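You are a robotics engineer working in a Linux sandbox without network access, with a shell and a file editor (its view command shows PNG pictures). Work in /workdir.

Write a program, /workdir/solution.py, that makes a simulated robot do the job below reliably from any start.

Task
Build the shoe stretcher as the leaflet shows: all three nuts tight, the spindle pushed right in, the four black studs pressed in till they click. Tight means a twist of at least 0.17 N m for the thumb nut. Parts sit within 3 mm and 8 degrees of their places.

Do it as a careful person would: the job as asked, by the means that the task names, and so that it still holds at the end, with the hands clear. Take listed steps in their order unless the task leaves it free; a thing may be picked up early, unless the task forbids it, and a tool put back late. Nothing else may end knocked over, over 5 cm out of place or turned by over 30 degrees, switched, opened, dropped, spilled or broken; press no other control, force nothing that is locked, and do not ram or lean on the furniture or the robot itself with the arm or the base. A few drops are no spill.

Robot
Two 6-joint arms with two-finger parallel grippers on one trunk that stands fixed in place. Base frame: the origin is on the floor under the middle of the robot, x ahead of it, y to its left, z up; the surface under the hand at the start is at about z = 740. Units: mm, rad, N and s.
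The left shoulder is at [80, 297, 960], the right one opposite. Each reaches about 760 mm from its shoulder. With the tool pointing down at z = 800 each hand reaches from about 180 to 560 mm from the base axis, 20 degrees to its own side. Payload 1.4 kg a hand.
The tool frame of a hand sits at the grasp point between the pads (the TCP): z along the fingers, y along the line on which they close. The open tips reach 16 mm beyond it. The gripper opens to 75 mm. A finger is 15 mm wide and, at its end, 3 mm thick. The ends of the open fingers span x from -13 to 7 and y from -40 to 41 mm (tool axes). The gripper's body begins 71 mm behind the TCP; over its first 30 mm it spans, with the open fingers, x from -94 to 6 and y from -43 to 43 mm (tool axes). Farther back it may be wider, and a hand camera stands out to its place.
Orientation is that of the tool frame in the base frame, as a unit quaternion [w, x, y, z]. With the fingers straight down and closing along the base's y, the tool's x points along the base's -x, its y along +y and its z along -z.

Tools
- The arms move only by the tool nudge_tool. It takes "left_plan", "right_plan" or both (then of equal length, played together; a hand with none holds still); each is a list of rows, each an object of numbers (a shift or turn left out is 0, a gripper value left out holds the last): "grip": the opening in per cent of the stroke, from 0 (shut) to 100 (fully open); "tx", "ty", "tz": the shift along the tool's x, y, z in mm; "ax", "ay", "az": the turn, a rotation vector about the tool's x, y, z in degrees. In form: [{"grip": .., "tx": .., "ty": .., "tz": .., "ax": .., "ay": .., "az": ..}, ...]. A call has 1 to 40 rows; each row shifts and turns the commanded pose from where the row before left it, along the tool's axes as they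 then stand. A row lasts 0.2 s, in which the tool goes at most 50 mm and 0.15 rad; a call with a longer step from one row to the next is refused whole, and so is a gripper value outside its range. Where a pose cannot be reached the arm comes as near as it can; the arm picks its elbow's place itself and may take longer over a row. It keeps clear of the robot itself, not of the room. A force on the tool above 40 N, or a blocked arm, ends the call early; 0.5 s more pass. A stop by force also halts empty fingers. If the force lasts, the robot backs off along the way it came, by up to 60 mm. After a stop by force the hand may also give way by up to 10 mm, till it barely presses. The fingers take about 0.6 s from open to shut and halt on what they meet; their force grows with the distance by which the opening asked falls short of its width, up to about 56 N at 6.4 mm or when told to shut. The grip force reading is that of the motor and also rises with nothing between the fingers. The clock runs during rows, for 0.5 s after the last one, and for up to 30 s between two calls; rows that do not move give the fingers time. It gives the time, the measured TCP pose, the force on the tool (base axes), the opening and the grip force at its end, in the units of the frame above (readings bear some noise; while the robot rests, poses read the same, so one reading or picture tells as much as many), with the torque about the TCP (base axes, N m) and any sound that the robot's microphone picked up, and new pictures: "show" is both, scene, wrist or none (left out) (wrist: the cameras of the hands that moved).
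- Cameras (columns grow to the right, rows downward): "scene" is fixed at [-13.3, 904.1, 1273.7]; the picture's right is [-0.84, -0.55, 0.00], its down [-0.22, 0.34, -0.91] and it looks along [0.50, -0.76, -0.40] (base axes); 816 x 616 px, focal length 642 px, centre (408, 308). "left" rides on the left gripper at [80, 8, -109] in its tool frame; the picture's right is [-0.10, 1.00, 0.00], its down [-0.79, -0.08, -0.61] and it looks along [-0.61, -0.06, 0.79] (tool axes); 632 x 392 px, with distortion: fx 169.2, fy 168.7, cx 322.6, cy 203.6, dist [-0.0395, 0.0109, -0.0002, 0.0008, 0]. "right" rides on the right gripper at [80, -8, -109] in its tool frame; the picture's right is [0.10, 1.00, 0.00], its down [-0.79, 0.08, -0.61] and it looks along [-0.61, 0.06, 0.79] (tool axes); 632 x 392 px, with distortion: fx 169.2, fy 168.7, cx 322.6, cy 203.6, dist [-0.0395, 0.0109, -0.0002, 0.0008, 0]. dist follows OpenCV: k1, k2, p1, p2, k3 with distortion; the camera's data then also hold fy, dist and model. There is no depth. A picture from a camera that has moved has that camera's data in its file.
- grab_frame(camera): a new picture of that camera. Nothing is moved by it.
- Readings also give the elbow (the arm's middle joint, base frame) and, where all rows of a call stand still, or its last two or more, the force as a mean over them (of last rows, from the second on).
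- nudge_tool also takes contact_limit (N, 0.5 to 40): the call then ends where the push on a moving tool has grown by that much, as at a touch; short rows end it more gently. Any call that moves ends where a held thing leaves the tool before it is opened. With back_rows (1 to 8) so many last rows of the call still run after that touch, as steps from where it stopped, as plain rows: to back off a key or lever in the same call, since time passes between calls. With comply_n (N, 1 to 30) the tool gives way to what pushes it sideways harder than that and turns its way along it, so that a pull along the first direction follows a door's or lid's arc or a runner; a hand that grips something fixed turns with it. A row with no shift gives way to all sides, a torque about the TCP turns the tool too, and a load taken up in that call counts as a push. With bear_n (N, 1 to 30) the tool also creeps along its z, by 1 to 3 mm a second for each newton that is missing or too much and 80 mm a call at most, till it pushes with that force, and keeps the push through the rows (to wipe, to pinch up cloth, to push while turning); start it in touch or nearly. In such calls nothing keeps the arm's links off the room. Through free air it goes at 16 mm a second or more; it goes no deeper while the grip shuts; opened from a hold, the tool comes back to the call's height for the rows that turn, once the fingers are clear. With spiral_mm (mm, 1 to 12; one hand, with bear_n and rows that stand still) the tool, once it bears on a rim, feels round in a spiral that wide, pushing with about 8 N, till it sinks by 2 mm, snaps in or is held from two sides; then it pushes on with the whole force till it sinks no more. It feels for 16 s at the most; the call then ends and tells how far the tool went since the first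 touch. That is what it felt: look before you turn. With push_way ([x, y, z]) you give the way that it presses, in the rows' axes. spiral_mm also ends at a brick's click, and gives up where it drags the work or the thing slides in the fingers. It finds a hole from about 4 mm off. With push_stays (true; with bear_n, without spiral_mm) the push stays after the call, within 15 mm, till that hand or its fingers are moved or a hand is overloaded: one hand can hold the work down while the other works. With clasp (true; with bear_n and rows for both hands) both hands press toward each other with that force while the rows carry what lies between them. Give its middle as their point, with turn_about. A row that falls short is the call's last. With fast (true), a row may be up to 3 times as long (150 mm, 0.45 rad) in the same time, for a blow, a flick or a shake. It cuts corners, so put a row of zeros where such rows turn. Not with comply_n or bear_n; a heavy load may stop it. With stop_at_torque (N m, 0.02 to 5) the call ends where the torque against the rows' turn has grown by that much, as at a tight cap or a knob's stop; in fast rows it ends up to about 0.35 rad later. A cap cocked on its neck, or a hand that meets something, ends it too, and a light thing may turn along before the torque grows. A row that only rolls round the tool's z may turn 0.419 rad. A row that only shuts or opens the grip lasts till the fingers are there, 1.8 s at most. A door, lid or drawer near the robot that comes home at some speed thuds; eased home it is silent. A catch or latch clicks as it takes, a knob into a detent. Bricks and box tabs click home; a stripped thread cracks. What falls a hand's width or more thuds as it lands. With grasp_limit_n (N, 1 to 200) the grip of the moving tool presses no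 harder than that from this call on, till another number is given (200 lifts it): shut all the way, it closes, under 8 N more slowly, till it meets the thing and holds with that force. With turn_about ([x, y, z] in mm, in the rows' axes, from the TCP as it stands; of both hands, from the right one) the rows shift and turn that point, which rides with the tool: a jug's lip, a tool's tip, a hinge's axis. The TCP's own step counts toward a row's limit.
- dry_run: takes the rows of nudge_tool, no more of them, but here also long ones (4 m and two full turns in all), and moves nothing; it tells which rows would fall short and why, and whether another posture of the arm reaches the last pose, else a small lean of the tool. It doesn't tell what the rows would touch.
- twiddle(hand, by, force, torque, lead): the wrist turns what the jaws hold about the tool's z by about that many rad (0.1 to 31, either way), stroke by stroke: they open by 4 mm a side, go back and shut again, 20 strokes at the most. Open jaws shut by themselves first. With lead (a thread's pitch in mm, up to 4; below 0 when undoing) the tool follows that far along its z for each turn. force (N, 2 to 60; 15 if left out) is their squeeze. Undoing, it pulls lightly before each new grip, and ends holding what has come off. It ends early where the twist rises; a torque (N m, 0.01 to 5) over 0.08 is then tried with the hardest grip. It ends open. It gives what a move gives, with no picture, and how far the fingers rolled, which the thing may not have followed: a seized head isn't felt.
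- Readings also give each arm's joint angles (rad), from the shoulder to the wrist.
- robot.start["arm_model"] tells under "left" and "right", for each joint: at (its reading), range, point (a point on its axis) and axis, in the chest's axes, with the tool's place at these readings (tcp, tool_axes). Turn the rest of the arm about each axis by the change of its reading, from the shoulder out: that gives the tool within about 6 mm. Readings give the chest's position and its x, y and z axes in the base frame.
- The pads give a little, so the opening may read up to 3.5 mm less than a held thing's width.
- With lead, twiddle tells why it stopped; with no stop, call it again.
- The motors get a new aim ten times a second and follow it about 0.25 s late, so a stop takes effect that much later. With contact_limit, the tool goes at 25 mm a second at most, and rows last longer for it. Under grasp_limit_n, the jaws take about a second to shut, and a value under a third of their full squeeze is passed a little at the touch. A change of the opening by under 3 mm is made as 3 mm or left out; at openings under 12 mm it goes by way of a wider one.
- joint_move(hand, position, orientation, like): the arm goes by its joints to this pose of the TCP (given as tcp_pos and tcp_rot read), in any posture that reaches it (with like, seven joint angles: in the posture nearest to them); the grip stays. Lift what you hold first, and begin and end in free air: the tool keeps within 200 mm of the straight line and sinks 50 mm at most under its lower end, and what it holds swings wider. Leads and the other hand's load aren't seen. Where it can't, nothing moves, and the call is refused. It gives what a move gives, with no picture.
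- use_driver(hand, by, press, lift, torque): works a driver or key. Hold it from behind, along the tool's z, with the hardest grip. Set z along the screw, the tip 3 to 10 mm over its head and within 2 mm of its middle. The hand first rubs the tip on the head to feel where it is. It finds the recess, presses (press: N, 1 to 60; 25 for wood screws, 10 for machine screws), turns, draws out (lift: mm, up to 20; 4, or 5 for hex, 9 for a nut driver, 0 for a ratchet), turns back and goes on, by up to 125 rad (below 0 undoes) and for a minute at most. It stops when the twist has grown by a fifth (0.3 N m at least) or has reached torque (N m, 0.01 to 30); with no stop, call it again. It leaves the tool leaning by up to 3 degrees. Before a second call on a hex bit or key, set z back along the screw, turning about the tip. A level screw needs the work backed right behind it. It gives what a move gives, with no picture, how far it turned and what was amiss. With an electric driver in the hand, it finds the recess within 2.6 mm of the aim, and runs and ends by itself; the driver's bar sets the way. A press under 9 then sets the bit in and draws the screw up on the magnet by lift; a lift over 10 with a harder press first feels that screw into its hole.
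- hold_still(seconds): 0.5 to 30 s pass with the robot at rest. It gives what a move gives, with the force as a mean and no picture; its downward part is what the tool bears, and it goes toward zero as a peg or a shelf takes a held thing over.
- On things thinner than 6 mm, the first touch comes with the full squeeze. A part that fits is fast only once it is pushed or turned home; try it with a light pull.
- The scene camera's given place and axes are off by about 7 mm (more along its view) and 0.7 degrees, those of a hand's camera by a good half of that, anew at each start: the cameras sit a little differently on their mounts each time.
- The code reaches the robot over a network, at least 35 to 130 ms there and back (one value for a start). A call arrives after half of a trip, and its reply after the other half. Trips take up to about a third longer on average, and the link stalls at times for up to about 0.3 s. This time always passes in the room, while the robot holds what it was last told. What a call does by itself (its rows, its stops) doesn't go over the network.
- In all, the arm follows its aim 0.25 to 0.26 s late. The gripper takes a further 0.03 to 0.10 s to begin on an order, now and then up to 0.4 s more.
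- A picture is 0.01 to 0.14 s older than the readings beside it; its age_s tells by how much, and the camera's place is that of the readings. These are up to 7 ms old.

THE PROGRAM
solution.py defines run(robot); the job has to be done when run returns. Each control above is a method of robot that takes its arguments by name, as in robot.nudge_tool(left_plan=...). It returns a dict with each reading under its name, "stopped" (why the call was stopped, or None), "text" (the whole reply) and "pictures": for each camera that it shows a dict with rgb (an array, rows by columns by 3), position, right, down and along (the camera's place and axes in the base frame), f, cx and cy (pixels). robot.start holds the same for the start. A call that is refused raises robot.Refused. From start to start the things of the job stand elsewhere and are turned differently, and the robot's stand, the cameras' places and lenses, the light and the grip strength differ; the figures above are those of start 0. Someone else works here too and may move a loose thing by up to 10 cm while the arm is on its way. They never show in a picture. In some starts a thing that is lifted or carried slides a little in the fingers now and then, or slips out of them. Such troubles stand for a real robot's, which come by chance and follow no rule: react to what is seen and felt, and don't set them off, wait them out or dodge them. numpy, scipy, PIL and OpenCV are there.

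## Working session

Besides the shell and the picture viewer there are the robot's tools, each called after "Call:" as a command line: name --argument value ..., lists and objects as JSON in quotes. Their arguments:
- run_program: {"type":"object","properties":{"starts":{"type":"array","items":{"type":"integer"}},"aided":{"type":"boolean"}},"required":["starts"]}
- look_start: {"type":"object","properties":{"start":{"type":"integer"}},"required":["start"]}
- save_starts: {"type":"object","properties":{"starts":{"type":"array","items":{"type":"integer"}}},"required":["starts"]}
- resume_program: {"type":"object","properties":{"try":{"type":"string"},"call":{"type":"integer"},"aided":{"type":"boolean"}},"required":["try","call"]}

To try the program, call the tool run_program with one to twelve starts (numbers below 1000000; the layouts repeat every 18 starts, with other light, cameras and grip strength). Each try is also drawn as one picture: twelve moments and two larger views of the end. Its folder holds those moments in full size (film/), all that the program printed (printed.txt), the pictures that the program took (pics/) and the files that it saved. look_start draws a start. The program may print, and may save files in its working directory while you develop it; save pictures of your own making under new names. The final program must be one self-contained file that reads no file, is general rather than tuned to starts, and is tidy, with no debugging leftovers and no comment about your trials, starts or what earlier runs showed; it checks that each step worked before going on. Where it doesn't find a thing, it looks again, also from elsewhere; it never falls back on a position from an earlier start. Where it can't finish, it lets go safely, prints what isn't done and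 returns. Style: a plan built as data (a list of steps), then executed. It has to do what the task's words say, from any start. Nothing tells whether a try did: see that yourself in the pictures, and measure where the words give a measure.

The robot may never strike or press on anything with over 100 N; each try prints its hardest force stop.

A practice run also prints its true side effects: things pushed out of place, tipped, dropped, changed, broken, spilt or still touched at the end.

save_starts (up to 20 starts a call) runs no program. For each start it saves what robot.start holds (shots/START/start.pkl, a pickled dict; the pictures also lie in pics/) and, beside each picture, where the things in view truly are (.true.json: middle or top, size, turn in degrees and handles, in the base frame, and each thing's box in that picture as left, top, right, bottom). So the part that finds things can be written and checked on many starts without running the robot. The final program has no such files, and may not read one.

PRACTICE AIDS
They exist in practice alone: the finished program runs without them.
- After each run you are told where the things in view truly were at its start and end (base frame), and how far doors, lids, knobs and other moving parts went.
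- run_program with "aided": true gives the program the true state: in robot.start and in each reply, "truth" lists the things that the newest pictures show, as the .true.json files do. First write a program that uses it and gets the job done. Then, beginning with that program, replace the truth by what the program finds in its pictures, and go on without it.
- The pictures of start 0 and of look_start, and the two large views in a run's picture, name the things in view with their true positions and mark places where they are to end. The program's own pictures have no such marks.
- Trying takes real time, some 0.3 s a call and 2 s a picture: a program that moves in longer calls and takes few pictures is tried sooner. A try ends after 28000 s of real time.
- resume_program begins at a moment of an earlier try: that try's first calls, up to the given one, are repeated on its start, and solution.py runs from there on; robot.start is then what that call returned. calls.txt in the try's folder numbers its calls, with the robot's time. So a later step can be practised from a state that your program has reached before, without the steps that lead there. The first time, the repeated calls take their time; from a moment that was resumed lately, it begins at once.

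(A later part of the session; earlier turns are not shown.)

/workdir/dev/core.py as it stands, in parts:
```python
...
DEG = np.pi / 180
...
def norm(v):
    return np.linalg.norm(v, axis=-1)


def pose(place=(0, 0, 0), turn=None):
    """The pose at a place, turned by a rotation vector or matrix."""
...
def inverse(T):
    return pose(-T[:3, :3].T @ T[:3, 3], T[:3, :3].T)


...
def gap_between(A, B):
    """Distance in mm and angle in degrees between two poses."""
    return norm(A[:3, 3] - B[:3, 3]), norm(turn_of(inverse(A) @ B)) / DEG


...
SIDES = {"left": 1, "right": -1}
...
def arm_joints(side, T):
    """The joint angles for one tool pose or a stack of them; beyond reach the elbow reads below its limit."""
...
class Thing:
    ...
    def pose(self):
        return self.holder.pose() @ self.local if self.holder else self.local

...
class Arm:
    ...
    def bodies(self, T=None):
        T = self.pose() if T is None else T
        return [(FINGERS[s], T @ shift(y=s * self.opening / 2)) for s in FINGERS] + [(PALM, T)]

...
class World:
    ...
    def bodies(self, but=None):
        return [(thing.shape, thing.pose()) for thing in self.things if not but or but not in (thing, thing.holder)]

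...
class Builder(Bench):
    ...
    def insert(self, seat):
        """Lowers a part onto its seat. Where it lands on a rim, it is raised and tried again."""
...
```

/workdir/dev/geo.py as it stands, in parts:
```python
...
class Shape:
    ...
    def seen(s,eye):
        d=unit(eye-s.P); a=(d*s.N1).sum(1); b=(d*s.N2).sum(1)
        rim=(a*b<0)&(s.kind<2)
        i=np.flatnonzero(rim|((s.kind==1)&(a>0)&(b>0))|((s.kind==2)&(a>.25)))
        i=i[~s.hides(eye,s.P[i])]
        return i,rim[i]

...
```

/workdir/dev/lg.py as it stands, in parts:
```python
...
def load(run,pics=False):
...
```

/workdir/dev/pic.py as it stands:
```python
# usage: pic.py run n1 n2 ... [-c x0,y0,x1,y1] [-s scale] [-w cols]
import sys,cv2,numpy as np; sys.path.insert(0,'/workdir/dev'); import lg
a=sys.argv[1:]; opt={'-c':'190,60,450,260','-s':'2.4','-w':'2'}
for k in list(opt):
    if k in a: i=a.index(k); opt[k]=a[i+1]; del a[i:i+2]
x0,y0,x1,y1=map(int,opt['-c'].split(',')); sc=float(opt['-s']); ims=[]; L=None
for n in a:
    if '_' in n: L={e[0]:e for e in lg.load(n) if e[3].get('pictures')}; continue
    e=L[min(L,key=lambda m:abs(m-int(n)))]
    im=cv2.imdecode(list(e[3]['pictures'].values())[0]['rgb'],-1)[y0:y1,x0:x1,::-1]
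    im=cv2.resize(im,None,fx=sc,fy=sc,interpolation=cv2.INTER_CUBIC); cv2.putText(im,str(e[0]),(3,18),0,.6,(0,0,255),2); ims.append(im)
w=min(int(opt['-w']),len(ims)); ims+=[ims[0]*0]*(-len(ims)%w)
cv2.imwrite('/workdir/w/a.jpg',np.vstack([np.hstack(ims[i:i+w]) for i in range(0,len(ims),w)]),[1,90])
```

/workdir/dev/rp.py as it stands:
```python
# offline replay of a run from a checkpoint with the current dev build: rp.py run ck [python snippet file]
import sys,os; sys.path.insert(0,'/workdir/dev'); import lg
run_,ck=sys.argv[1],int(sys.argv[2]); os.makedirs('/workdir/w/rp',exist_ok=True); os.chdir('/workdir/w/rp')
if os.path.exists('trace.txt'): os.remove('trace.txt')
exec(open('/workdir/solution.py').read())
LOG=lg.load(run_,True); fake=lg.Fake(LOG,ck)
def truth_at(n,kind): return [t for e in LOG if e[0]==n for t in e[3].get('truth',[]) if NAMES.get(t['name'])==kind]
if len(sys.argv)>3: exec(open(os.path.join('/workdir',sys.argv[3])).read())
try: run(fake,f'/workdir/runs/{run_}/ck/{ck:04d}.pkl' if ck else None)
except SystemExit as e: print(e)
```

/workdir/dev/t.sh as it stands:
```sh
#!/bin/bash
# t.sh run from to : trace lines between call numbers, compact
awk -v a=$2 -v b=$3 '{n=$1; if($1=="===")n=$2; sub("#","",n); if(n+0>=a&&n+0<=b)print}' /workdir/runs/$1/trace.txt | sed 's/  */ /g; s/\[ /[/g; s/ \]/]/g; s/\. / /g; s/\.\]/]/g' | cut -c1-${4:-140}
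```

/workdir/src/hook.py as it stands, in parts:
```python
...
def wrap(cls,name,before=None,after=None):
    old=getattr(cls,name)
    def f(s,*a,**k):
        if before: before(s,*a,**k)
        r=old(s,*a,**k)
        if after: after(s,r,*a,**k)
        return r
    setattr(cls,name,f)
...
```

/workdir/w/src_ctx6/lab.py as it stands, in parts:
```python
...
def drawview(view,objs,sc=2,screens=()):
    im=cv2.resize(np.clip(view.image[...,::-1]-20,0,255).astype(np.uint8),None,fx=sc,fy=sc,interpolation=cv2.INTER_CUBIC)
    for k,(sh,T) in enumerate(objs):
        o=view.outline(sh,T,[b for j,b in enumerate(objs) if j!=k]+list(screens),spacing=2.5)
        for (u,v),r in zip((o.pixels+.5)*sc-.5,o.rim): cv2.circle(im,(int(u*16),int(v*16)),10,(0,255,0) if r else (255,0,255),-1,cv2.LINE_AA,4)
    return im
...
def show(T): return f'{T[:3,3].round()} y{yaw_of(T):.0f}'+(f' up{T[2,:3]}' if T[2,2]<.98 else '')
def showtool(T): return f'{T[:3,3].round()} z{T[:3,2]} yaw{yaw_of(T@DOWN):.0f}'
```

```bash
cd /workdir; export OMP_NUM_THREADS=1; cat dev/lg.py | head -40; cat > w/q.py <<'E'
import sys; sys.path.insert(0,'/workdir/dev'); import lg
for run in ('022_start14','022_start3'):
    L=lg.load(run,True); last={}
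    for e in L:
        for t in e[3].get('truth',[]) or []:
            if 'stud' in t['name'] or 'plug' in t['name']:
                c=tuple(round(x/3) for x in t['centre'])
                if c!=last.get(t['name']) : print(run[4:],e[0],t['name'],t['centre'],t['tilt']); last[t['name']]=c
E
python w/q.py | head -90
```

```text
import pickle,cv2,numpy as np
def load(run,pics=False):
    out=[]
    with open(f'/workdir/runs/{run}/log.pk','rb') as f:
        while True:
            try: e=pickle.load(f)
            except EOFError: break
            if pics:
                for p in (e[3].get('pictures') or {}).values(): p['rgb']=cv2.imdecode(p['rgb'],-1)
            out.append(e)
    return out
class Fake:
    """replays logged replies in order, from after call n"""
    class Refused(Exception): pass
    def __init__(s,log,n=0):
        s.log=[e for e in log if e[0]>n]; s.replay=True; s.start=[e for e in log if e[0]<=n and 't' in e[3]][-1][3]
    def __getattr__(s,name):
        def f(**k):
            if not s.log: raise SystemExit('log ended')
            e=s.log.pop(0)
            if e[1]!=name: raise SystemExit(f'log diverges at {e[0]}: {e[1]} vs {name}')
            if 'refused' in e[3]: raise s.Refused(e[3]['refused'])
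            return e[3]
        return f
start14 0 pressure stud [345.0, -198.0, 758.0] 0
start14 0 pressure stud [329.0, -230.0, 758.0] 0
start14 0 pressure stud [313.0, -262.0, 758.0] 0
start14 0 pressure stud [297.0, -294.0, 758.0] 0
start14 0 black plug [312.0, -648.0, 746.0] 90
start14 1 pressure stud [345.0, -198.0, 758.0] 0
start14 1 pressure stud [329.0, -230.0, 758.0] 0
start14 1 pressure stud [313.0, -262.0, 758.0] 0
start14 1 pressure stud [297.0, -294.0, 758.0] 0
start14 2 pressure stud [345.0, -198.0, 758.0] 0
start14 2 pressure stud [329.0, -230.0, 758.0] 0
start14 2 pressure stud [313.0, -262.0, 758.0] 0
start14 2 pressure stud [297.0, -294.0, 758.0] 0
start14 3 pressure stud [345.0, -198.0, 758.0] 0
start14 3 pressure stud [329.0, -230.0, 758.0] 0
start14 3 pressure stud [313.0, -262.0, 758.0] 0
start14 3 pressure stud [297.0, -294.0, 758.0] 0
start14 4 pressure stud [345.0, -198.0, 758.0] 0
start14 4 pressure stud [329.0, -230.0, 758.0] 0
start14 4 pressure stud [313.0, -262.0, 758.0] 0
start14 4 pressure stud [297.0, -294.0, 758.0] 0
start14 5 pressure stud [345.0, -198.0, 758.0] 0
start14 5 pressure stud [329.0, -230.0, 758.0] 0
start14 5 pressure stud [313.0, -262.0, 758.0] 0
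start14 5 pressure stud [297.0, -294.0, 758.0] 0
start14 6 pressure stud [345.0, -198.0, 758.0] 0
start14 6 pressure stud [329.0, -230.0, 758.0] 0
start14 6 pressure stud [313.0, -262.0, 758.0] 0
start14 6 pressure stud [297.0, -294.0, 758.0] 0
start14 7 pressure stud [345.0, -198.0, 758.0] 0
start14 7 pressure stud [329.0, -230.0, 758.0] 0
start14 7 pressure stud [313.0, -262.0, 758.0] 0
start14 7 pressure stud [297.0, -294.0, 758.0] 0
start14 8 pressure stud [345.0, -198.0, 758.0] 0
start14 8 pressure stud [329.0, -230.0, 758.0] 0
start14 8 pressure stud [313.0, -262.0, 758.0] 0
start14 8 pressure stud [297.0, -294.0, 758.0] 0
start14 9 pressure stud [345.0, -198.0, 758.0] 0
start14 9 pressure stud [329.0, -230.0, 758.0] 0
start14 9 pressure stud [313.0, -262.0, 758.0] 0
start14 9 pressure stud [297.0, -294.0, 758.0] 0
start14 9 plug block [321.0, -246.0, 747.0] 0
start14 10 pressure stud [345.0, -198.0, 758.0] 0
start14 10 pressure stud [329.0, -230.0, 758.0] 0
start14 10 pressure stud [313.0, -262.0, 758.0] 0
start14 10 pressure stud [297.0, -294.0, 758.0] 0
start14 11 pressure stud [345.0, -198.0, 758.0] 0
start14 11 pressure stud [329.0, -230.0, 758.0] 0
start14 11 pressure stud [313.0, -262.0, 758.0] 0
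start14 11 pressure stud [297.0, -294.0, 758.0] 0
start14 12 pressure stud [345.0, -198.0, 758.0] 0
start14 12 pressure stud [329.0, -230.0, 758.0] 0
start14 12 pressure stud [313.0, -262.0, 758.0] 0
start14 12 pressure stud [297.0, -294.0, 758.0] 0
start14 13 pressure stud [345.0, -198.0, 758.0] 0
start14 13 pressure stud [329.0, -230.0, 758.0] 0
start14 13 pressure stud [313.0, -262.0, 758.0] 0
start14 13 pressure stud [297.0, -294.0, 758.0] 0
start14 14 pressure stud [345.0, -198.0, 758.0] 0
start14 14 pressure stud [329.0, -230.0, 758.0] 0
start14 14 pressure stud [313.0, -262.0, 758.0] 0
start14 14 pressure stud [297.0, -294.0, 758.0] 0
start14 15 pressure stud [345.0, -198.0, 758.0] 0
start14 15 pressure stud [329.0, -230.0, 758.0] 0
start14 15 pressure stud [313.0, -262.0, 758.0] 0
start14 15 pressure stud [297.0, -294.0, 758.0] 0
start14 16 pressure stud [345.0, -198.0, 758.0] 0
start14 16 pressure stud [329.0, -230.0, 758.0] 0
start14 16 pressure stud [313.0, -262.0, 758.0] 0
start14 16 pressure stud [297.0, -294.0, 758.0] 0
start14 17 pressure stud [345.0, -198.0, 758.0] 0
start14 17 pressure stud [329.0, -230.0, 758.0] 0
start14 17 pressure stud [313.0, -262.0, 758.0] 0
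start14 17 pressure stud [297.0, -294.0, 758.0] 0
start14 18 pressure stud [345.0, -198.0, 758.0] 0
start14 18 pressure stud [329.0, -230.0, 758.0] 0
start14 18 pressure stud [313.0, -262.0, 758.0] 0
start14 18 pressure stud [297.0, -294.0, 758.0] 0
start14 19 pressure stud [345.0, -198.0, 758.0] 0
start14 19 pressure stud [329.0, -230.0, 758.0] 0
start14 19 pressure stud [313.0, -262.0, 758.0] 0
start14 19 pressure stud [297.0, -294.0, 758.0] 0
start14 20 pressure stud [345.0, -198.0, 758.0] 0
start14 20 pressure stud [329.0, -230.0, 758.0] 0
start14 20 pressure stud [313.0, -262.0, 758.0] 0
start14 20 pressure stud [297.0, -294.0, 758.0] 0
start14 21 pressure stud [345.0, -198.0, 758.0] 0
start14 21 pressure stud [329.0, -230.0, 758.0] 0
start14 21 pressure stud [313.0, -262.0, 758.0] 0
start14 21 pressure stud [297.0, -294.0, 758.0] 0Traceback (most recent call last):
  File "/workdir/w/q.py", line 8, in <module>
    if c!=last.get(t['name']) : print(run[4:],e[0],t['name'],t['centre'],t['tilt']); last[t['name']]=c
                                ~~~~~^^^^^^^^^^^^^^^^^^^^^^^^^^^^^^^^^^^^^^^^^^^^^^
BrokenPipeError: [Errno 32] Broken pipe
```

```bash
cd /workdir; export OMP_NUM_THREADS=1; cat > dev/tru.py <<'E'
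# tru.py run word from to : changes in the true place of things whose name has the word
import sys; sys.path.insert(0,'/workdir/dev'); import lg, numpy as np
run,word,a,b=sys.argv[1],sys.argv[2],int(sys.argv[3]),int(sys.argv[4]); tol=float(sys.argv[5]) if len(sys.argv)>5 else 2.5; seen=[]
for e in lg.load(run):
    for t in e[3].get('truth',[]) or []:
        if word in t['name']:
            c=np.r_[t['centre'],t['tilt']/3]
            if not any(np.abs(c-s).max()<tol for s in seen):
                seen.append(c)
                if a<=e[0]<=b: print('#%d'%e[0],*[int(x) for x in t['centre']],'t%d'%t['tilt'],end=' | ')
print()
E
python dev/tru.py 022_start14 stud 575 950; python dev/tru.py 022_start3 stud 525 800; python dev/tru.py 022_start1010 stud 0 800;python dev/tru.py 022_start1009 stud 20 800;python dev/tru.py 022_start1014 stud 20 800; grep -h -o '"name": "[a-z ]*"' shots/*/pics/*.true.json | sort | uniq -c
```

```text
#586 209 -248 120 t67 | #587 309 -268 777 t2 | #587 529 -112 9 t97 | #588 533 -113 8 t90 | #589 543 -109 8 t90 | #590 309 -104 800 t2 | #592 310 -103 792 t1 | #594 309 -102 780 t1 | 
#525 373 -114 798 t1 | #527 374 -113 789 t1 | #528 408 -151 752 t145 | #548 406 -152 769 t148 | #551 424 -249 764 t147 | #553 427 -249 752 t147 | #566 378 -116 808 t56 | #568 376 -116 799 t56 | #570 375 -116 787 t56 | #571 374 -111 787 t90 | #576 367 -114 787 t90 | #579 320 -106 783 t0 | #579 358 -119 791 t68 | #580 442 -270 749 t68 | #581 614 -332 748 t90 | #601 249 -292 777 t2 | #606 370 -117 797 t2 | #608 370 -114 785 t2 | #621 254 -327 758 t0 | #622 252 -327 775 t0 | #624 255 -328 777 t0 | #625 322 -148 800 t0 | #627 323 -147 794 t0 | #629 322 -147 780 t0 | 
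#0 199 -232 758 t0 | #0 214 -265 758 t0 | #0 228 -298 758 t0 | #0 243 -330 758 t0 | 
#125 238 -306 777 t0 | #128 310 -55 790 t17 | #131 309 -52 791 t16 | #134 306 -52 791 t17 | #135 294 -420 756 t1 | #136 294 -420 749 t6 | 
#44 241 -157 778 t0 | #47 358 83 794 t6 | #48 322 104 751 t125 | #49 315 107 748 t90 | #61 313 108 767 t90 | #64 348 -36 779 t91 | #67 348 -64 748 t90 | #68 345 -69 748 t90 | #79 342 -67 764 t89 | #82 301 409 756 t10 | #83 268 409 751 t156 | #84 273 409 750 t180 | 
     24 "name": "black plug"
     54 "name": "brass bearing"
     54 "name": "heel block"
     54 "name": "left toe block"
     54 "name": "link plate"
     30 "name": "plug block"
    216 "name": "pressure stud"
     54 "name": "right toe block"
     54 "name": "spindle"
     54 "name": "stretcher frame"
    162 "name": "thumb nut"
     54 "name": "wedge"
```

```bash
cd /workdir; export OMP_NUM_THREADS=1; python dev/pic.py 022_start14 582 584 587 603 -c 150,20,490,280 -s 1.8; dev/t.sh 022_start14 580 601 150
```

```text
#580 tapped stud True
=== #580 t1030 cpu113 press the front stud into the right toe block 0
#580 plan stud [315 -268 748] y65 right [315 -268 772] z[0 0 -1] yaw65 skew0 w16 o40
#582 look r rack:T0.84 stud:T0.94
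#584 look r stud:T0.91
#586 nudge_tool heard: thud
#586 grasped stud F[0 -0 1] Mz0.02 w14.5 lag[-1.5 -1.4 -1.8] off [-0.4 -1.3 -0.3]
#587 nudge_tool heard: thud
#588 look r stud:T0.82 (dz-1 tilt0/2)
#591 look r frame:T0.68 stud:T0.80 (dz-1 tilt0/2)
#592 F[1 -0 1] Mz-0.03 w14.5 lag[-1 1 -1] off [0.7 1.2 13.1] yaw54
#593 look r frame:T0.73 stud:T0.83 (dz-1 tilt0/1)
#594 F[-3 -3 1] Mz0.02 w14.5 lag[-0.4 0.3 -2.4] off [-0.6 -0.5 0.5] yaw54
#596 left stud False [-0 0 -0] frame [338 6 740] y-96
#599 look r frame:T0.78
#600 nudge_tool heard: snap
#600 tip [-0.9 0.3 1.1] F[-2 -1 17] Mz0.04 w0.0 lag[-0.4 -0.4 -27.1]
#601 tapped stud True
=== #601 t1057 cpu116 press the front stud into the left toe block 0
#601 plan stud [300 -301 748] y65 right [300 -301 772] z[0 0 -1] yaw65 skew0 w16 o40
```

View /workdir/w/a.jpg

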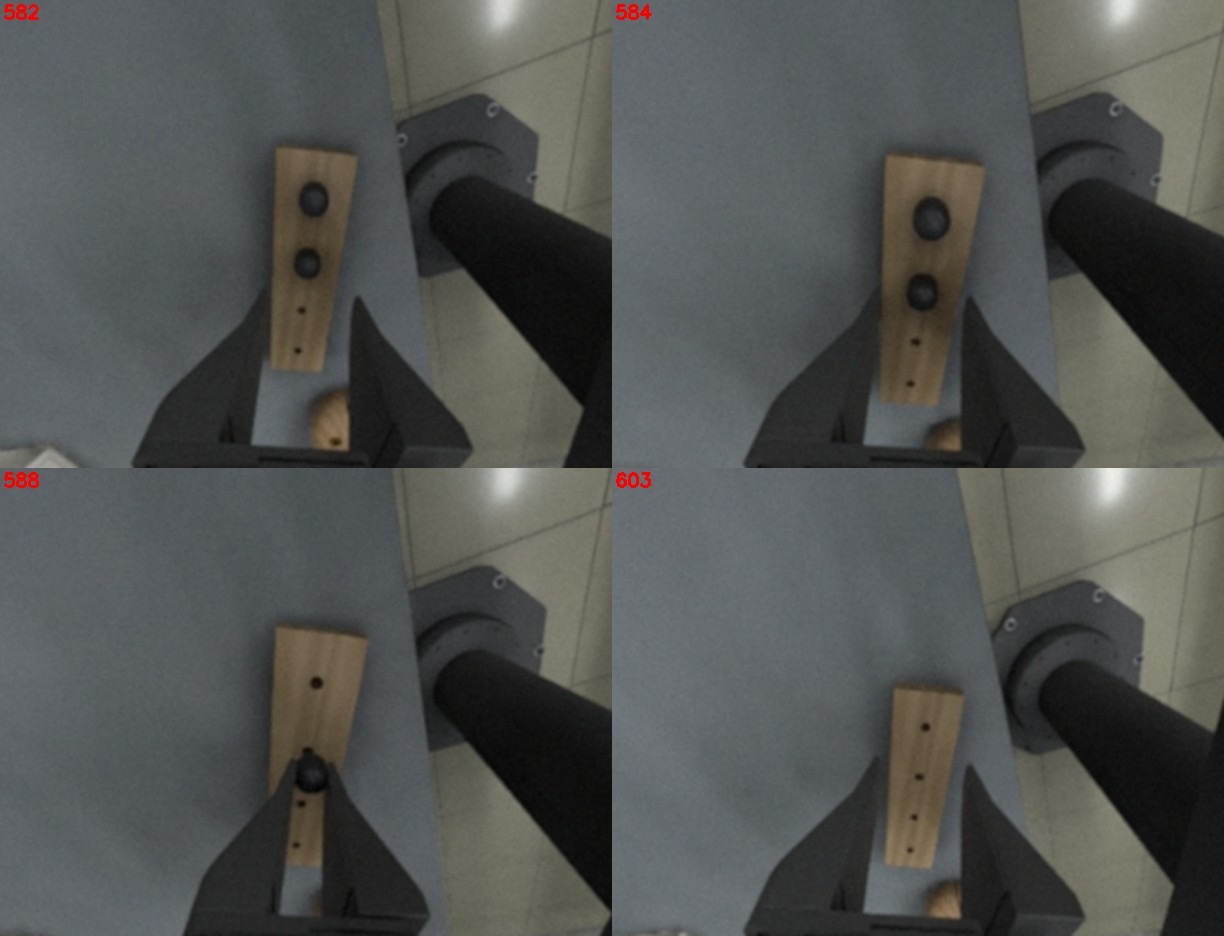

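```bash
cd /workdir; export OMP_NUM_THREADS=1; ls runs/022_start14; tail -12 runs/022_start14/printed.txt | cut -c1-300; sed -n 584,590p runs/022_start14/calls.txt | cut -c1-200; cat > w/q.py <<'E'
import sys; sys.path.insert(0,'/workdir/dev'); import lg
for e in lg.load('022_start14'):
    if 583<=e[0]<=587:
        r=e[3]; print(e[0],e[1],r.get('t'),r.get('right_tcp_pos'),r.get('right_tcp_rot'),r.get('right_gripper_width'),[(t['name'][:6],t['centre'],t['tilt']) for t in r.get('truth',[]) if ('stud' in t['name'] and t['centre'][1]<-200) or 'plug b' in t['name']])
E
python w/q.py; python dev/tru.py 022_start17 bearing 1 170; dev/t.sh 022_start17 124 132;  python dev/tru.py 022_start1014 bearing 1 900; grep -n "===\|SETB" runs/022_start1014/trace.txt | cut -c1-80
```

```text
calls.txt
ck
film
film.png
log.pk
pics
printed.txt
solution.py
trace.txt
v
#643 press the front stud into the left toe block : a part was not where it had been seen
#699 press the front stud into the left toe block : a part was not where it had been seen
#762 press the front stud into the left toe block : a part was not where it had been seen
#811 press the front stud into the left toe block : a part was not where it had been seen
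#861 press the front stud into the left toe block : a part was not where it had been seen
#910 press the front stud into the left toe block : a part was not where it had been seen
NOT DONE from press the front stud into the left toe block
t 1819.4 calls 914 cpu 258
rss 666 wall 2975
584 1036.3 s grab_frame
585 1037.6 s nudge_tool
586 1038.8 s nudge_tool
587 1040.0 s nudge_tool
588 1040.1 s grab_frame
589 1041.4 s joint_move
590 1043.5 s nudge_tool
583 nudge_tool 1036.2 [309.3, -264.7, 778.9] [-0.006, -0.525, 0.851, 0.005] 40.0 [('pressu', [311.0, -265.0, 758.0], 0), ('pressu', [296.0, -297.0, 758.0], 0), ('plug b', [319.0, -249.0, 747.0], 0)]
584 grab_frame None None None None [('pressu', [311.0, -265.0, 758.0], 0), ('pressu', [296.0, -297.0, 758.0], 0), ('plug b', [319.0, -249.0, 747.0], 0)]
585 nudge_tool 1037.6 [309.0, -266.3, 768.5] [-0.006, -0.525, 0.851, 0.005] 40.0 [('pressu', [311.0, -265.0, 758.0], 0), ('pressu', [296.0, -297.0, 758.0], 0), ('plug b', [319.0, -249.0, 747.0], 0)]
586 nudge_tool 1038.8 [310.2, -267.0, 769.2] [-0.005, -0.526, 0.85, 0.002] 14.5 [('pressu', [312.0, -266.0, 758.0], 3), ('pressu', [209.0, -248.0, 120.0], 67), ('plug b', [320.0, -250.0, 747.0], 0)]
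587 nudge_tool 1040.0 [307.1, -267.7, 788.4] [-0.009, -0.526, 0.85, 0.003] 14.5 [('pressu', [309.0, -268.0, 777.0], 2), ('plug b', [319.0, -251.0, 747.0], 0)]
#127 344 183 755 t0 | #129 361 170 755 t0 | #130 364 173 755 t0 | #142 361 172 773 t0 | #145 399 -2 807 t0 | #147 398 -2 799 t0 | #149 396 -2 790 t7 | #152 397 2 784 t6 | #153 397 -2 782 t1 | #155 398 -1 773 t1 | #156 398 -1 759 t0 | 
#124 tapped wedge True
=== #124 t216 cpu32 fit the bearing 0
#124 plan bearing [297 214 740] y164 left [297 214 777] z[0 0 -1] yaw-16 skew0 w20 o44
#126 look l bearing:T0.91
#128 look l bearing:T0.64
#130 SETBACK the fingers did not close properly on the bearing
=== #130 t228 cpu33 fit the bearing 1
#132 plan bearing [341 181 740] y163 left [341 181 777] z[0 0 -1] yaw-17 skew0 w20 o44
#50 346 -16 755 t0 | #52 361 -32 755 t0 | #82 419 53 755 t90 | 
7:=== #14 t30 drop link
14:=== #35 t66 drop stud
42:=== #84 t151 drop left toe
51:#96 SETBACK the left toe slipped out
65:#112 SETBACK the left toe slipped out
78:=== #132 t234 drop nut
125:#199 SETBACK not found: bearing
126:=== #199 t369 drop wedge
144:#246 SETBACK not found: bearing
162:#295 SETBACK not found: bearing
```

```bash
cd /workdir; export OMP_NUM_THREADS=1; cat > w/q.py <<'E'
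import sys,os; sys.path.insert(0,'/workdir/dev'); import lg, numpy as np
for run in sorted(os.listdir('runs')):
    if run<'018' or not os.path.exists(f'runs/{run}/log.pk'): continue
    last={}; out=[]; prev=None
    for e in lg.load(run):
        r=e[3]
        if 'left_tcp_pos' not in r: continue
        tc=np.array([r['left_tcp_pos'],r['right_tcp_pos']]); w=np.array([r['left_gripper_width'],r['right_gripper_width']])
        for t in r.get('truth',[]):
            n=t['name']; c=np.array(t['centre'])
            if n in('pressure stud','thumb nut'): continue
            if n in last and np.linalg.norm(c-last[n][0])>15 and abs(c[2]-last[n][0][2])<2 and c[2]<765 and t['tilt']<3 and np.linalg.norm(c[:2]-(350,0))>120:
                out.append(f"#{last[n][1]}-{e[0]} {n} d{np.linalg.norm(c-last[n][0]):.0f} tcp{np.linalg.norm(prev-last[n][0],axis=1).min():.0f}>{np.linalg.norm(tc-last[n][0],axis=1).min():.0f}")
            last[n]=(c,e[0])
        prev=tc
    if out: print(run,out)
E
python w/q.py; dev/t.sh 022_start9 218 230; python dev/tru.py 022_start9 link 1 500 1.5;  python dev/pic.py 022_start9 220 222 223 225 -c 150,20,490,280 -s 1.8
```

```text
020_start17 ['#33-34 right toe block d62 tcp348>87']
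020_start6 ['#226-228 heel block d144 tcp194>93']
021_start1 ['#55-56 left toe block d87 tcp446>86', '#161-162 right toe block d16 tcp72>72']
021_start6 ['#192-193 heel block d125 tcp185>88']
022_start0 ['#410-411 heel block d18 tcp124>127']
022_start17 ['#125-127 brass bearing d56 tcp65>31', '#127-129 brass bearing d21 tcp64>22']
022_start3 ['#128-129 brass bearing d157 tcp14>171']
022_start5 ['#356-357 heel block d16 tcp124>124']
#218 look l frame:T0.74
#218 choose heel True 0.80 moved [-0.1 0 -0.1 -0.1 0 0.1]
#218 left heel True [-0 0 0.1] frame [369 41 740] y-90
=== #218 t348 cpu41 fit the link plate 0
#218 plan link [610 248 758] y18 left [609 249 771] z[0.1 -0.2 -1] yaw108 skew0 w24 o48
#221 look l board:F0.44 link:T0.62
#223 look l link:F0.01
#223 LOST link [601 246 753] y18
#223 SETBACK the link has been moved
=== #223 t357 cpu42 fit the link plate 1
#227 observe ['link'] False 
#227 observe ['link'] True 
#230 observe ['link'] False 
#230 observe ['link'] True 
```

View /workdir/w/a.jpg

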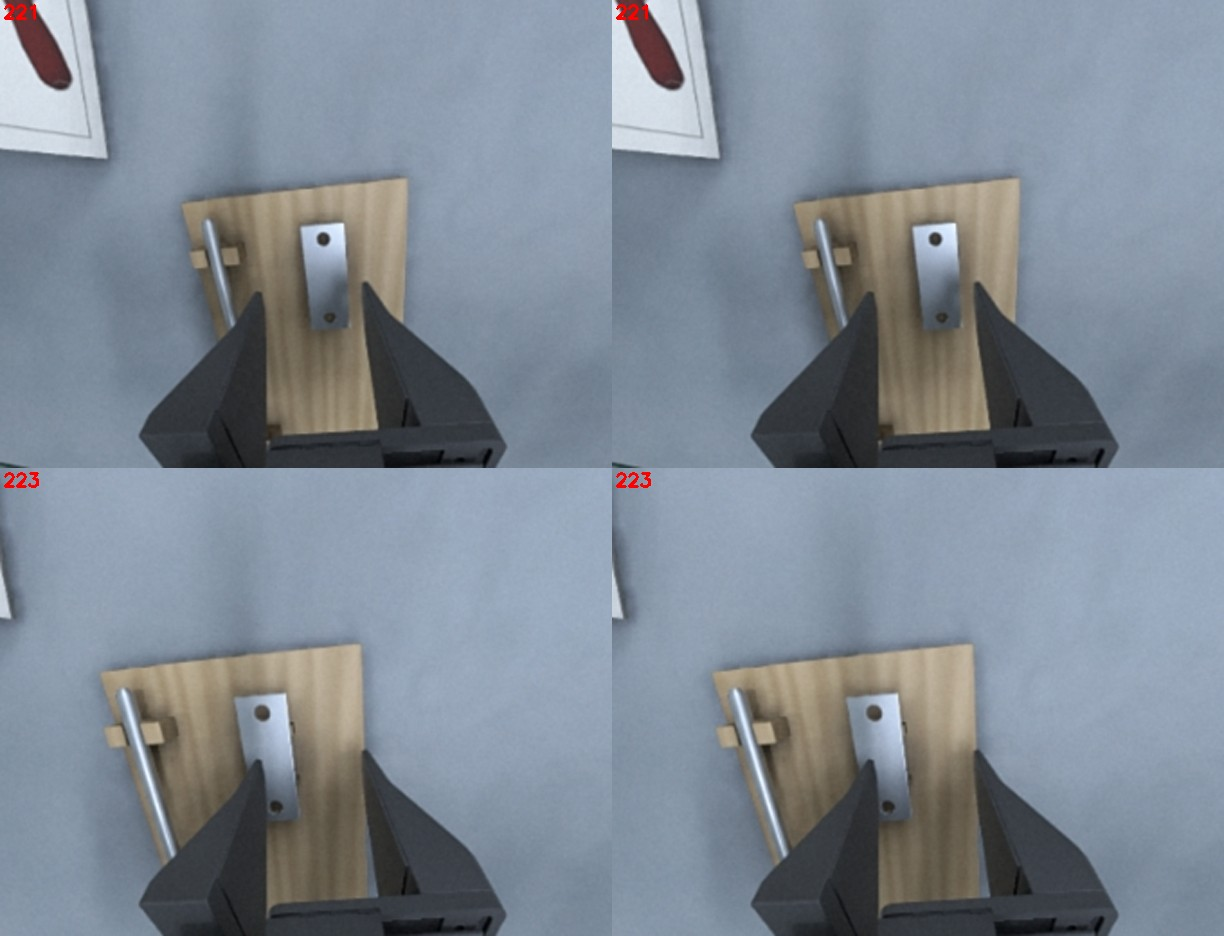

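```bash
cd /workdir; export OMP_NUM_THREADS=1; cat src/lab.py | head -30; cat > w/s1.py <<'E'
ims=[]
def b4(w,arm,view,t,plays=(3,10)):
    if t.kind in('board','link') : 
        print(arm.robot.n,'before',t.kind,show(t.pose()),plays); ims.append(drawview(view,[(u.shape,u.pose()) for u in w.things if u.kind in('board','link','spindle')],3,[b for a in w.arms for b in a.bodies()])[200:800,650:1350])
def af(w,r,arm,view,t,plays=(3,10)):
    if t.kind in('board','link'): 
        print('after',r,t.score,show(t.pose()),truth_at(arm.robot.n,'link')[:1]); ims.append(drawview(view,[(u.shape,u.pose()) for u in w.things if u.kind in('board','link','spindle')],3,[b for a in w.arms for b in a.bodies()])[200:800,650:1350])
        if len(ims)==4: cv2.imwrite('/workdir/w/a.jpg',np.hstack([ims[0],ims[3]])); raise SystemExit
wrap(World,'track',b4,af)
E
python dev/rp.py 022_start9 218 w/s1.py
```

```text
import pickle, time, os, io, sys
np.set_printoptions(precision=1,suppress=True,linewidth=200)
NAMES={'stretcher frame':'frame','heel block':'heel','wedge':'wedge','brass bearing':'bearing','link plate':'link','thumb nut':'nut','pressure stud':'stud','spindle board':'board','plug block':'rack','spindle':'spindle','left toe block':'left toe','right toe block':'right toe'}
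def truepose(t):
    k=NAMES[t['name']]; x,y,z=t['centre']
    return flat(x,y,t['yaw'],764. if k=='spindle' else t['foot_top_z'][0])
def drawview(view,objs,sc=2,screens=()):
    im=cv2.resize(np.clip(view.image[...,::-1]-20,0,255).astype(np.uint8),None,fx=sc,fy=sc,interpolation=cv2.INTER_CUBIC)
    for k,(sh,T) in enumerate(objs):
        o=view.outline(sh,T,[b for j,b in enumerate(objs) if j!=k]+list(screens),spacing=2.5)
        for (u,v),r in zip((o.pixels+.5)*sc-.5,o.rim): cv2.circle(im,(int(u*16),int(v*16)),10,(0,255,0) if r else (255,0,255),-1,cv2.LINE_AA,4)
    return im
def seed(world,truth):
    for t in truth:
        k=NAMES.get(t['name'])
        if k and not any(u.kind==k and norm(u.pose()[:2,3]-t['centre'][:2])<12 for u in world.things):
            T=truepose(t); d=on_table(T,.6,1.)
            if k in('spindle','link','stud'): d=d+scatter(.3,.3)
            Thing(world,k,T,d)
def show(T): return f'{T[:3,3].round()} y{yaw_of(T):.0f}'+(f' up{T[2,:3]}' if T[2,2]<.98 else '')
def showtool(T): return f'{T[:3,3].round()} z{T[:3,2]} yaw{yaw_of(T@DOWN):.0f}'Traceback (most recent call last):
  File "/workdir/dev/rp.py", line 6, in <module>
    LOG=lg.load(run_,True); fake=lg.Fake(LOG,ck)
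  File "/workdir/dev/lg.py", line 4, in load
    with open(f'/workdir/runs/{run}/log.pk','rb') as f:
         ~~~~^^^^^^^^^^^^^^^^^^^^^^^^^^^^^^^^^^^^
FileNotFoundError: [Errno 2] No such file or directory: '/workdir/runs/<function run_ at 0x7f4eae101080>/log.pk'
```

View /workdir/w/a.jpg

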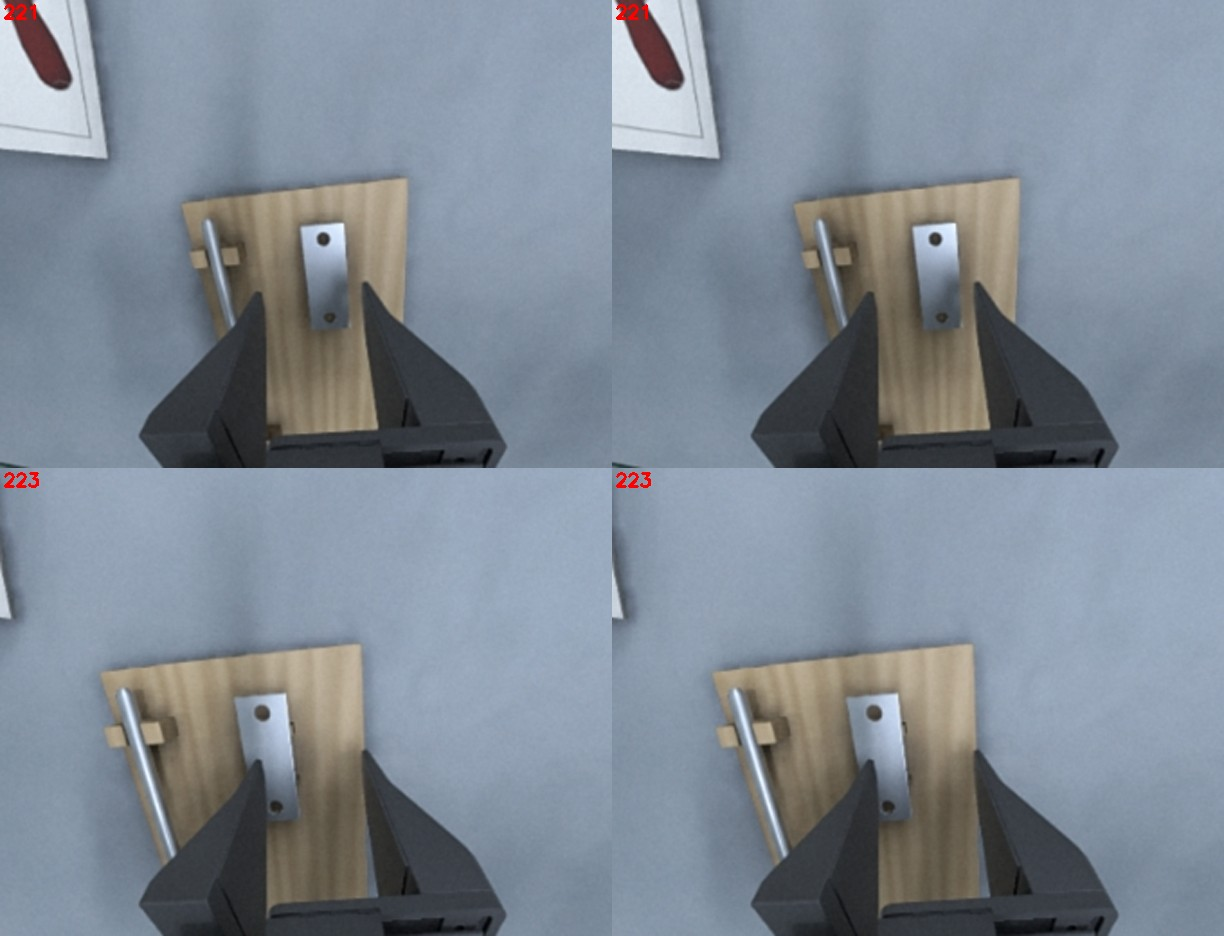

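```bash
cd /workdir; export OMP_NUM_THREADS=1; sed -i 's/run_,ck=/RUN,ck=/; s/lg.load(run_,/lg.load(RUN,/; s/{run_}/{RUN}/' dev/rp.py; python dev/rp.py 022_start9 218 w/s1.py | cut -c1-250; grep -E "board" runs/022_start9/trace.txt | head -8 | cut -c1-200
```

```text
221 before board [605. 320. 740.] y-72 (3, 10)
after False 0.44091405622829166 [605. 320. 740.] y-72 [{'name': 'link plate', 'centre': [603.0, 250.0, 760.0], 'size': [24.0, 64.0, 4.0], 'yaw': 18.0, 'tilt': 0, 'foot_top_z': [758.0, 762.0]}]
221 before link [610. 248. 758.] y18 (3, 10)
after True 0.6234905835210048 [601. 246. 753.] y18 [{'name': 'link plate', 'centre': [603.0, 250.0, 760.0], 'size': [24.0, 64.0, 4.0], 'yaw': 18.0, 'tilt': 0, 'foot_top_z': [758.0, 762.0]}]

#5  observe all False heel0.90 rack0.00 left 0.00 beari0.00 nut0.00 nut0.00 nut0.00 wedge0.00 frame0.00 board0.00
#7  observe all False heel0.91 beari0.79 nut0.75 wedge0.81 frame0.73 board0.73 rack0.00 right0.00 left 0.00 nut0.00 nut0.00
#10  observe all False heel0.94 beari0.82 nut0.94 wedge0.89 frame0.76 board0.00 rack0.93 right0.84 left 0.89 nut0.95 nut0.96
#12  observe all False heel0.00 beari0.00 nut0.73 wedge0.00 board0.00 rack0.83 right0.87 left 0.82 nut0.95 nut0.86 frame0.00
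#14  observe all False heel0.00 beari0.82 nut0.87 wedge0.90 board0.00 rack0.95 right0.87 left 0.89 nut0.93 nut0.00 frame0.75
#221  look l board:F0.44 link:T0.62
```

View /workdir/w/a.jpg

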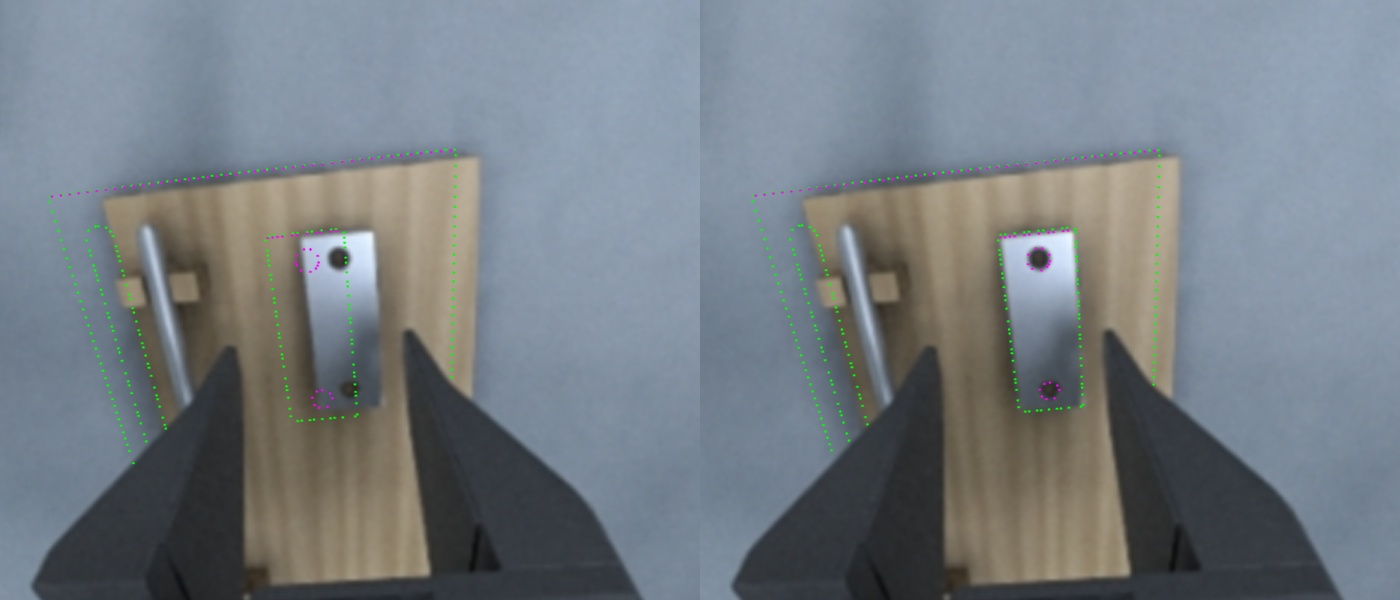

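```bash
cd /workdir; export OMP_NUM_THREADS=1; cat > w/q.py <<'E'
import sys,os; sys.path.insert(0,'/workdir/dev'); import lg, numpy as np
from core import *
for run in sorted(os.listdir('runs')):
    if run<'021' or not os.path.exists(f'runs/{run}/log.pk'): continue
    L=lg.load(run); M={}; out=[]; ds=[]
    def cam(p): return pose(p['position'],np.array([p['right'],p['down'],p['along']]).T)
    def rd(r,h): w,x,y,z=r[h+'_tcp_rot']; return pose(r[h+'_tcp_pos'],Rotation.from_quat([x,y,z,w]).as_matrix())
    for h in SIDES: M[h]=inverse(rd(L[0][3],h))@cam(L[0][3]['pictures'][h])
    for e in L:
        r=e[3]
        if 'left_tcp_pos' in r: last=r
        if e[1]=='grab_frame':
            h=e[2]['camera']; d=gap_between(rd(last,h),cam(r['pictures'][h])@inverse(M[h])); ds.append(d)
            if d[0]>1: out.append(f'#{e[0]}:{d[0]:.1f}')
    print(run,np.percentile(np.array(ds)[:,0],[50,90,99]).round(2),out[:14])
for e in lg.load('022_start9'):
    if 219<=e[0]<=223: r=e[3]; print(e[0],e[1],r.get('t'),r.get('left_tcp_pos'),r.get('left_joint angles'),r.get('left_force'),[ (k,v) for k,v in (r.get('pictures') or {}).get('left',{}).items() if k in('age_s','position')], r['text'][:80] if e[1]=='grab_frame' else len(e[2].get('left_plan',[])))
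E
python w/q.py
```

```text
021_start1 [0.88 1.75 2.36] ['#34:1.3', '#36:1.8', '#40:1.5', '#43:1.2', '#45:1.8', '#54:1.6', '#57:2.2', '#59:1.4', '#61:1.9', '#65:1.6', '#68:1.7', '#70:1.2', '#79:1.3', '#101:1.2']
021_start17 [0.61 1.05 1.58] ['#36:1.7', '#43:1.2', '#45:1.8', '#55:1.1', '#61:1.0', '#69:1.1', '#83:1.1', '#94:1.2', '#100:1.1', '#181:1.0', '#214:1.1', '#239:1.1', '#286:1.1', '#298:1.1']
021_start2 [1.05 1.68 2.37] ['#40:1.4', '#42:1.1', '#53:1.0', '#58:1.3', '#62:1.1', '#65:1.5', '#67:1.3', '#74:1.4', '#77:1.2', '#79:1.4', '#83:1.3', '#86:1.2', '#88:1.1', '#99:1.6']
021_start6 [0.4  1.02 1.24] ['#34:1.2', '#36:1.2', '#40:1.6', '#43:1.2', '#45:1.1', '#57:1.2', '#60:1.2', '#62:1.0', '#69:1.1', '#73:1.1', '#75:1.0', '#85:1.2', '#87:1.1', '#95:1.1']
022_start0 [0.85 1.17 1.82] ['#19:1.1', '#34:1.0', '#40:1.0', '#52:1.1', '#68:1.1', '#112:1.1', '#125:1.1', '#127:1.3', '#139:1.0', '#165:1.0', '#169:1.2', '#173:1.0', '#205:1.0', '#250:1.1']
022_start1009 [0.66 1.03 1.56] ['#19:1.0', '#88:1.0', '#105:1.8', '#118:1.2', '#126:1.0', '#146:1.3', '#158:1.0']
022_start1010 [0.41 0.87 1.28] ['#42:1.3', '#46:1.3']
022_start1014 [0.39 1.03 1.64] ['#88:1.1', '#90:3.1', '#94:1.1', '#104:1.1', '#106:1.3', '#110:1.0', '#132:1.5', '#141:1.0', '#180:1.1', '#255:1.1', '#269:1.5']
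022_start14 [0.6  1.06 1.43] ['#23:1.0', '#43:1.1', '#60:1.3', '#64:1.0', '#75:1.1', '#77:1.1', '#116:1.0', '#158:1.3', '#164:1.1', '#270:1.2', '#281:1.0', '#292:1.1', '#299:1.1', '#306:1.3']
022_start17 [0.63 1.03 1.44] ['#10:1.0', '#26:1.0', '#40:1.4', '#59:1.1', '#81:1.0', '#86:1.1', '#96:1.2', '#110:1.1', '#115:1.2', '#122:1.0', '#148:1.4', '#160:1.5', '#164:1.1', '#170:1.2']
022_start3 [0.68 1.17 1.61] ['#38:1.1', '#42:1.1', '#53:1.3', '#62:1.2', '#76:1.4', '#80:1.0', '#115:1.1', '#146:1.2', '#148:2.1', '#157:1.3', '#199:1.1', '#201:1.9', '#240:1.0', '#251:1.4']
022_start4 [0.7  1.17 1.69] ['#17:1.1', '#19:1.1', '#70:1.3', '#81:1.3', '#115:1.1', '#124:1.2', '#130:1.4', '#136:1.0', '#139:1.5', '#148:1.2', '#151:1.3', '#163:1.1', '#169:1.0', '#181:1.3']
022_start5 [0.65 1.11 1.76] ['#3:1.0', '#25:1.1', '#29:1.1', '#40:1.1', '#55:1.1', '#74:1.4', '#106:1.5', '#112:1.1', '#115:1.1', '#117:1.0', '#123:1.8', '#151:1.3', '#172:2.8', '#178:1.6']
022_start9 [0.46 0.98 2.48] ['#95:1.1', '#97:1.0', '#101:1.1', '#118:1.1', '#147:1.2', '#153:2.2', '#156:1.3', '#181:1.5', '#183:1.5', '#221:1.8', '#223:3.1', '#307:3.0', '#384:1.3', '#394:1.9']
219 joint_move 349.7 [359.8, 137.8, 817.2] [0.426, 0.62, 0.0, 1.693, 0.89, 1.536, 0.424] [-0.2, -1.1, -0.4] [] 0
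220 nudge_tool 354.9 [601.2, 250.4, 799.6] [-0.045, 1.335, 0.0, 0.449, 1.363, 1.374, 1.82] [2.7, 0.8, 0.9] [] 23
221 grab_frame None None None None [('position', array([617.6, 194.2, 922.8])), ('age_s', 0.112)] taken
222 nudge_tool 356.6 [609.0, 251.1, 801.7] [-0.072, 1.161, 0.0, 0.826, 1.051, 1.286, 1.812] [-9.2, -0.3, 5.9] [] 2
223 grab_frame None None None None [('position', array([610.5, 205.1, 932.8])), ('age_s', 0.107)] taken
```

```bash
cd /workdir; export OMP_NUM_THREADS=1; cat > w/s1.py <<'E'
def af(h,r,control,aim,**k):
    np.set_printoptions(precision=3)
    print(h.robot.n,control,'aim',arm_joints(h.side,aim),'got',arm_joints(h.side,h.reading),np.delete(h.joints,2)); np.set_printoptions(precision=1)
    print('    ',showtool(aim),'|',showtool(h.reading),'| true',showtool(h.pose()), h.text[-150:].replace('\n',' ') if 'reach' in h.text else '')
    if h.robot.n==222:
        print('errors',h.world.errors[h.slot][:6]/DEG,h.world.errors[h.slot][6:9],h.world.errors[h.slot][9:12]/DEG,h.world.errors[h.slot][12:15]); print('sd',np.sqrt(np.diag(h.world.doubt))[h.slot][:6]/DEG); raise SystemExit
wrap(Hand,'call',None,af)
def b4(h,aims,pace,opening=None,**k):
    if h.robot.n==219:
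        np.set_printoptions(precision=2)
        for a in aims: print(arm_joints(h.side,a),a[:3,3].round())
wrap(Hand,'drive',b4)
E
python dev/rp.py 022_start9 218 w/s1.py | cut -c1-250
```

```text
219 joint_move aim [-0.428  0.614  1.691  0.891 -0.036  0.422] got [-0.425  0.62   1.692  0.891 -0.036  0.422] [0.426 0.62  1.693 0.89  1.536 0.424]
     [360. 137. 819.] z[-0.1 -0.  -1. ] yaw-0 | [360. 138. 817.] z[-0.1 -0.  -1. ] yaw-0 | true [366. 134. 816.] z[ 0.  0. -1.] yaw1 
[-0.43  0.62  1.69  0.9  -0.04  0.42] [360. 138. 819.]
[-0.38  0.68  1.58  0.93 -0.05  0.56] [385. 136. 818.]
[-0.34  0.75  1.47  0.97 -0.07  0.69] [411. 136. 817.]
[-0.29  0.82  1.37  1.   -0.08  0.82] [437. 139. 813.]
[-0.25  0.88  1.26  1.04 -0.1   0.96] [463. 145. 811.]
[-0.2   0.95  1.15  1.08 -0.11  1.09] [488. 154. 810.]
[-0.16  1.01  1.03  1.12 -0.13  1.22] [513. 166. 808.]
[-0.11  1.08  0.92  1.17 -0.15  1.36] [537. 180. 807.]
[-0.06  1.14  0.8   1.21 -0.16  1.49] [558. 197. 805.]
[-0.02  1.21  0.67  1.26 -0.18  1.62] [578. 217. 804.]
[ 0.03  1.29  0.53  1.32 -0.19  1.75] [596. 239. 802.]
[ 0.05  1.34  0.44  1.36 -0.2   1.82] [603. 251. 801.]
[ 0.05  1.34  0.44  1.36 -0.2   1.82] [603. 251. 801.]
220 nudge_tool aim [ 0.048  1.338  0.438  1.363 -0.202  1.821] got [ 0.046  1.339  0.44   1.369 -0.196  1.821] [-0.045  1.335  0.449  1.363  1.374  1.82 ]
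     [603. 251. 801.] z[ 0.  -0.2 -1. ] yaw107 | [601. 250. 800.] z[ 0.  -0.2 -1. ] yaw107 | true [607. 248. 799.] z[ 0.  -0.2 -1. ] yaw107 
222 nudge_tool aim [ 0.069  1.212  0.822  1.082 -0.277  1.81 ] got [ 0.071  1.161  0.825  1.05  -0.285  1.812] [-0.072  1.161  0.826  1.051  1.286  1.812]
     [594. 250. 775.] z[ 0.  -0.3 -1. ] yaw108 | [609. 251. 802.] z[ 0.1 -0.3 -1. ] yaw107 | true [615. 249. 802.] z[ 0.2 -0.2 -1. ] yaw107 
errors [-1.2  0.3  0.2 -3.1  2.3  1.8] [-5.5  2.8  1.7] [ 0.   0.1 -0. ] [-0.6  0.2 -0.3]
sd [0.1 0.3 0.2 0.2 0.1 0.3]
```

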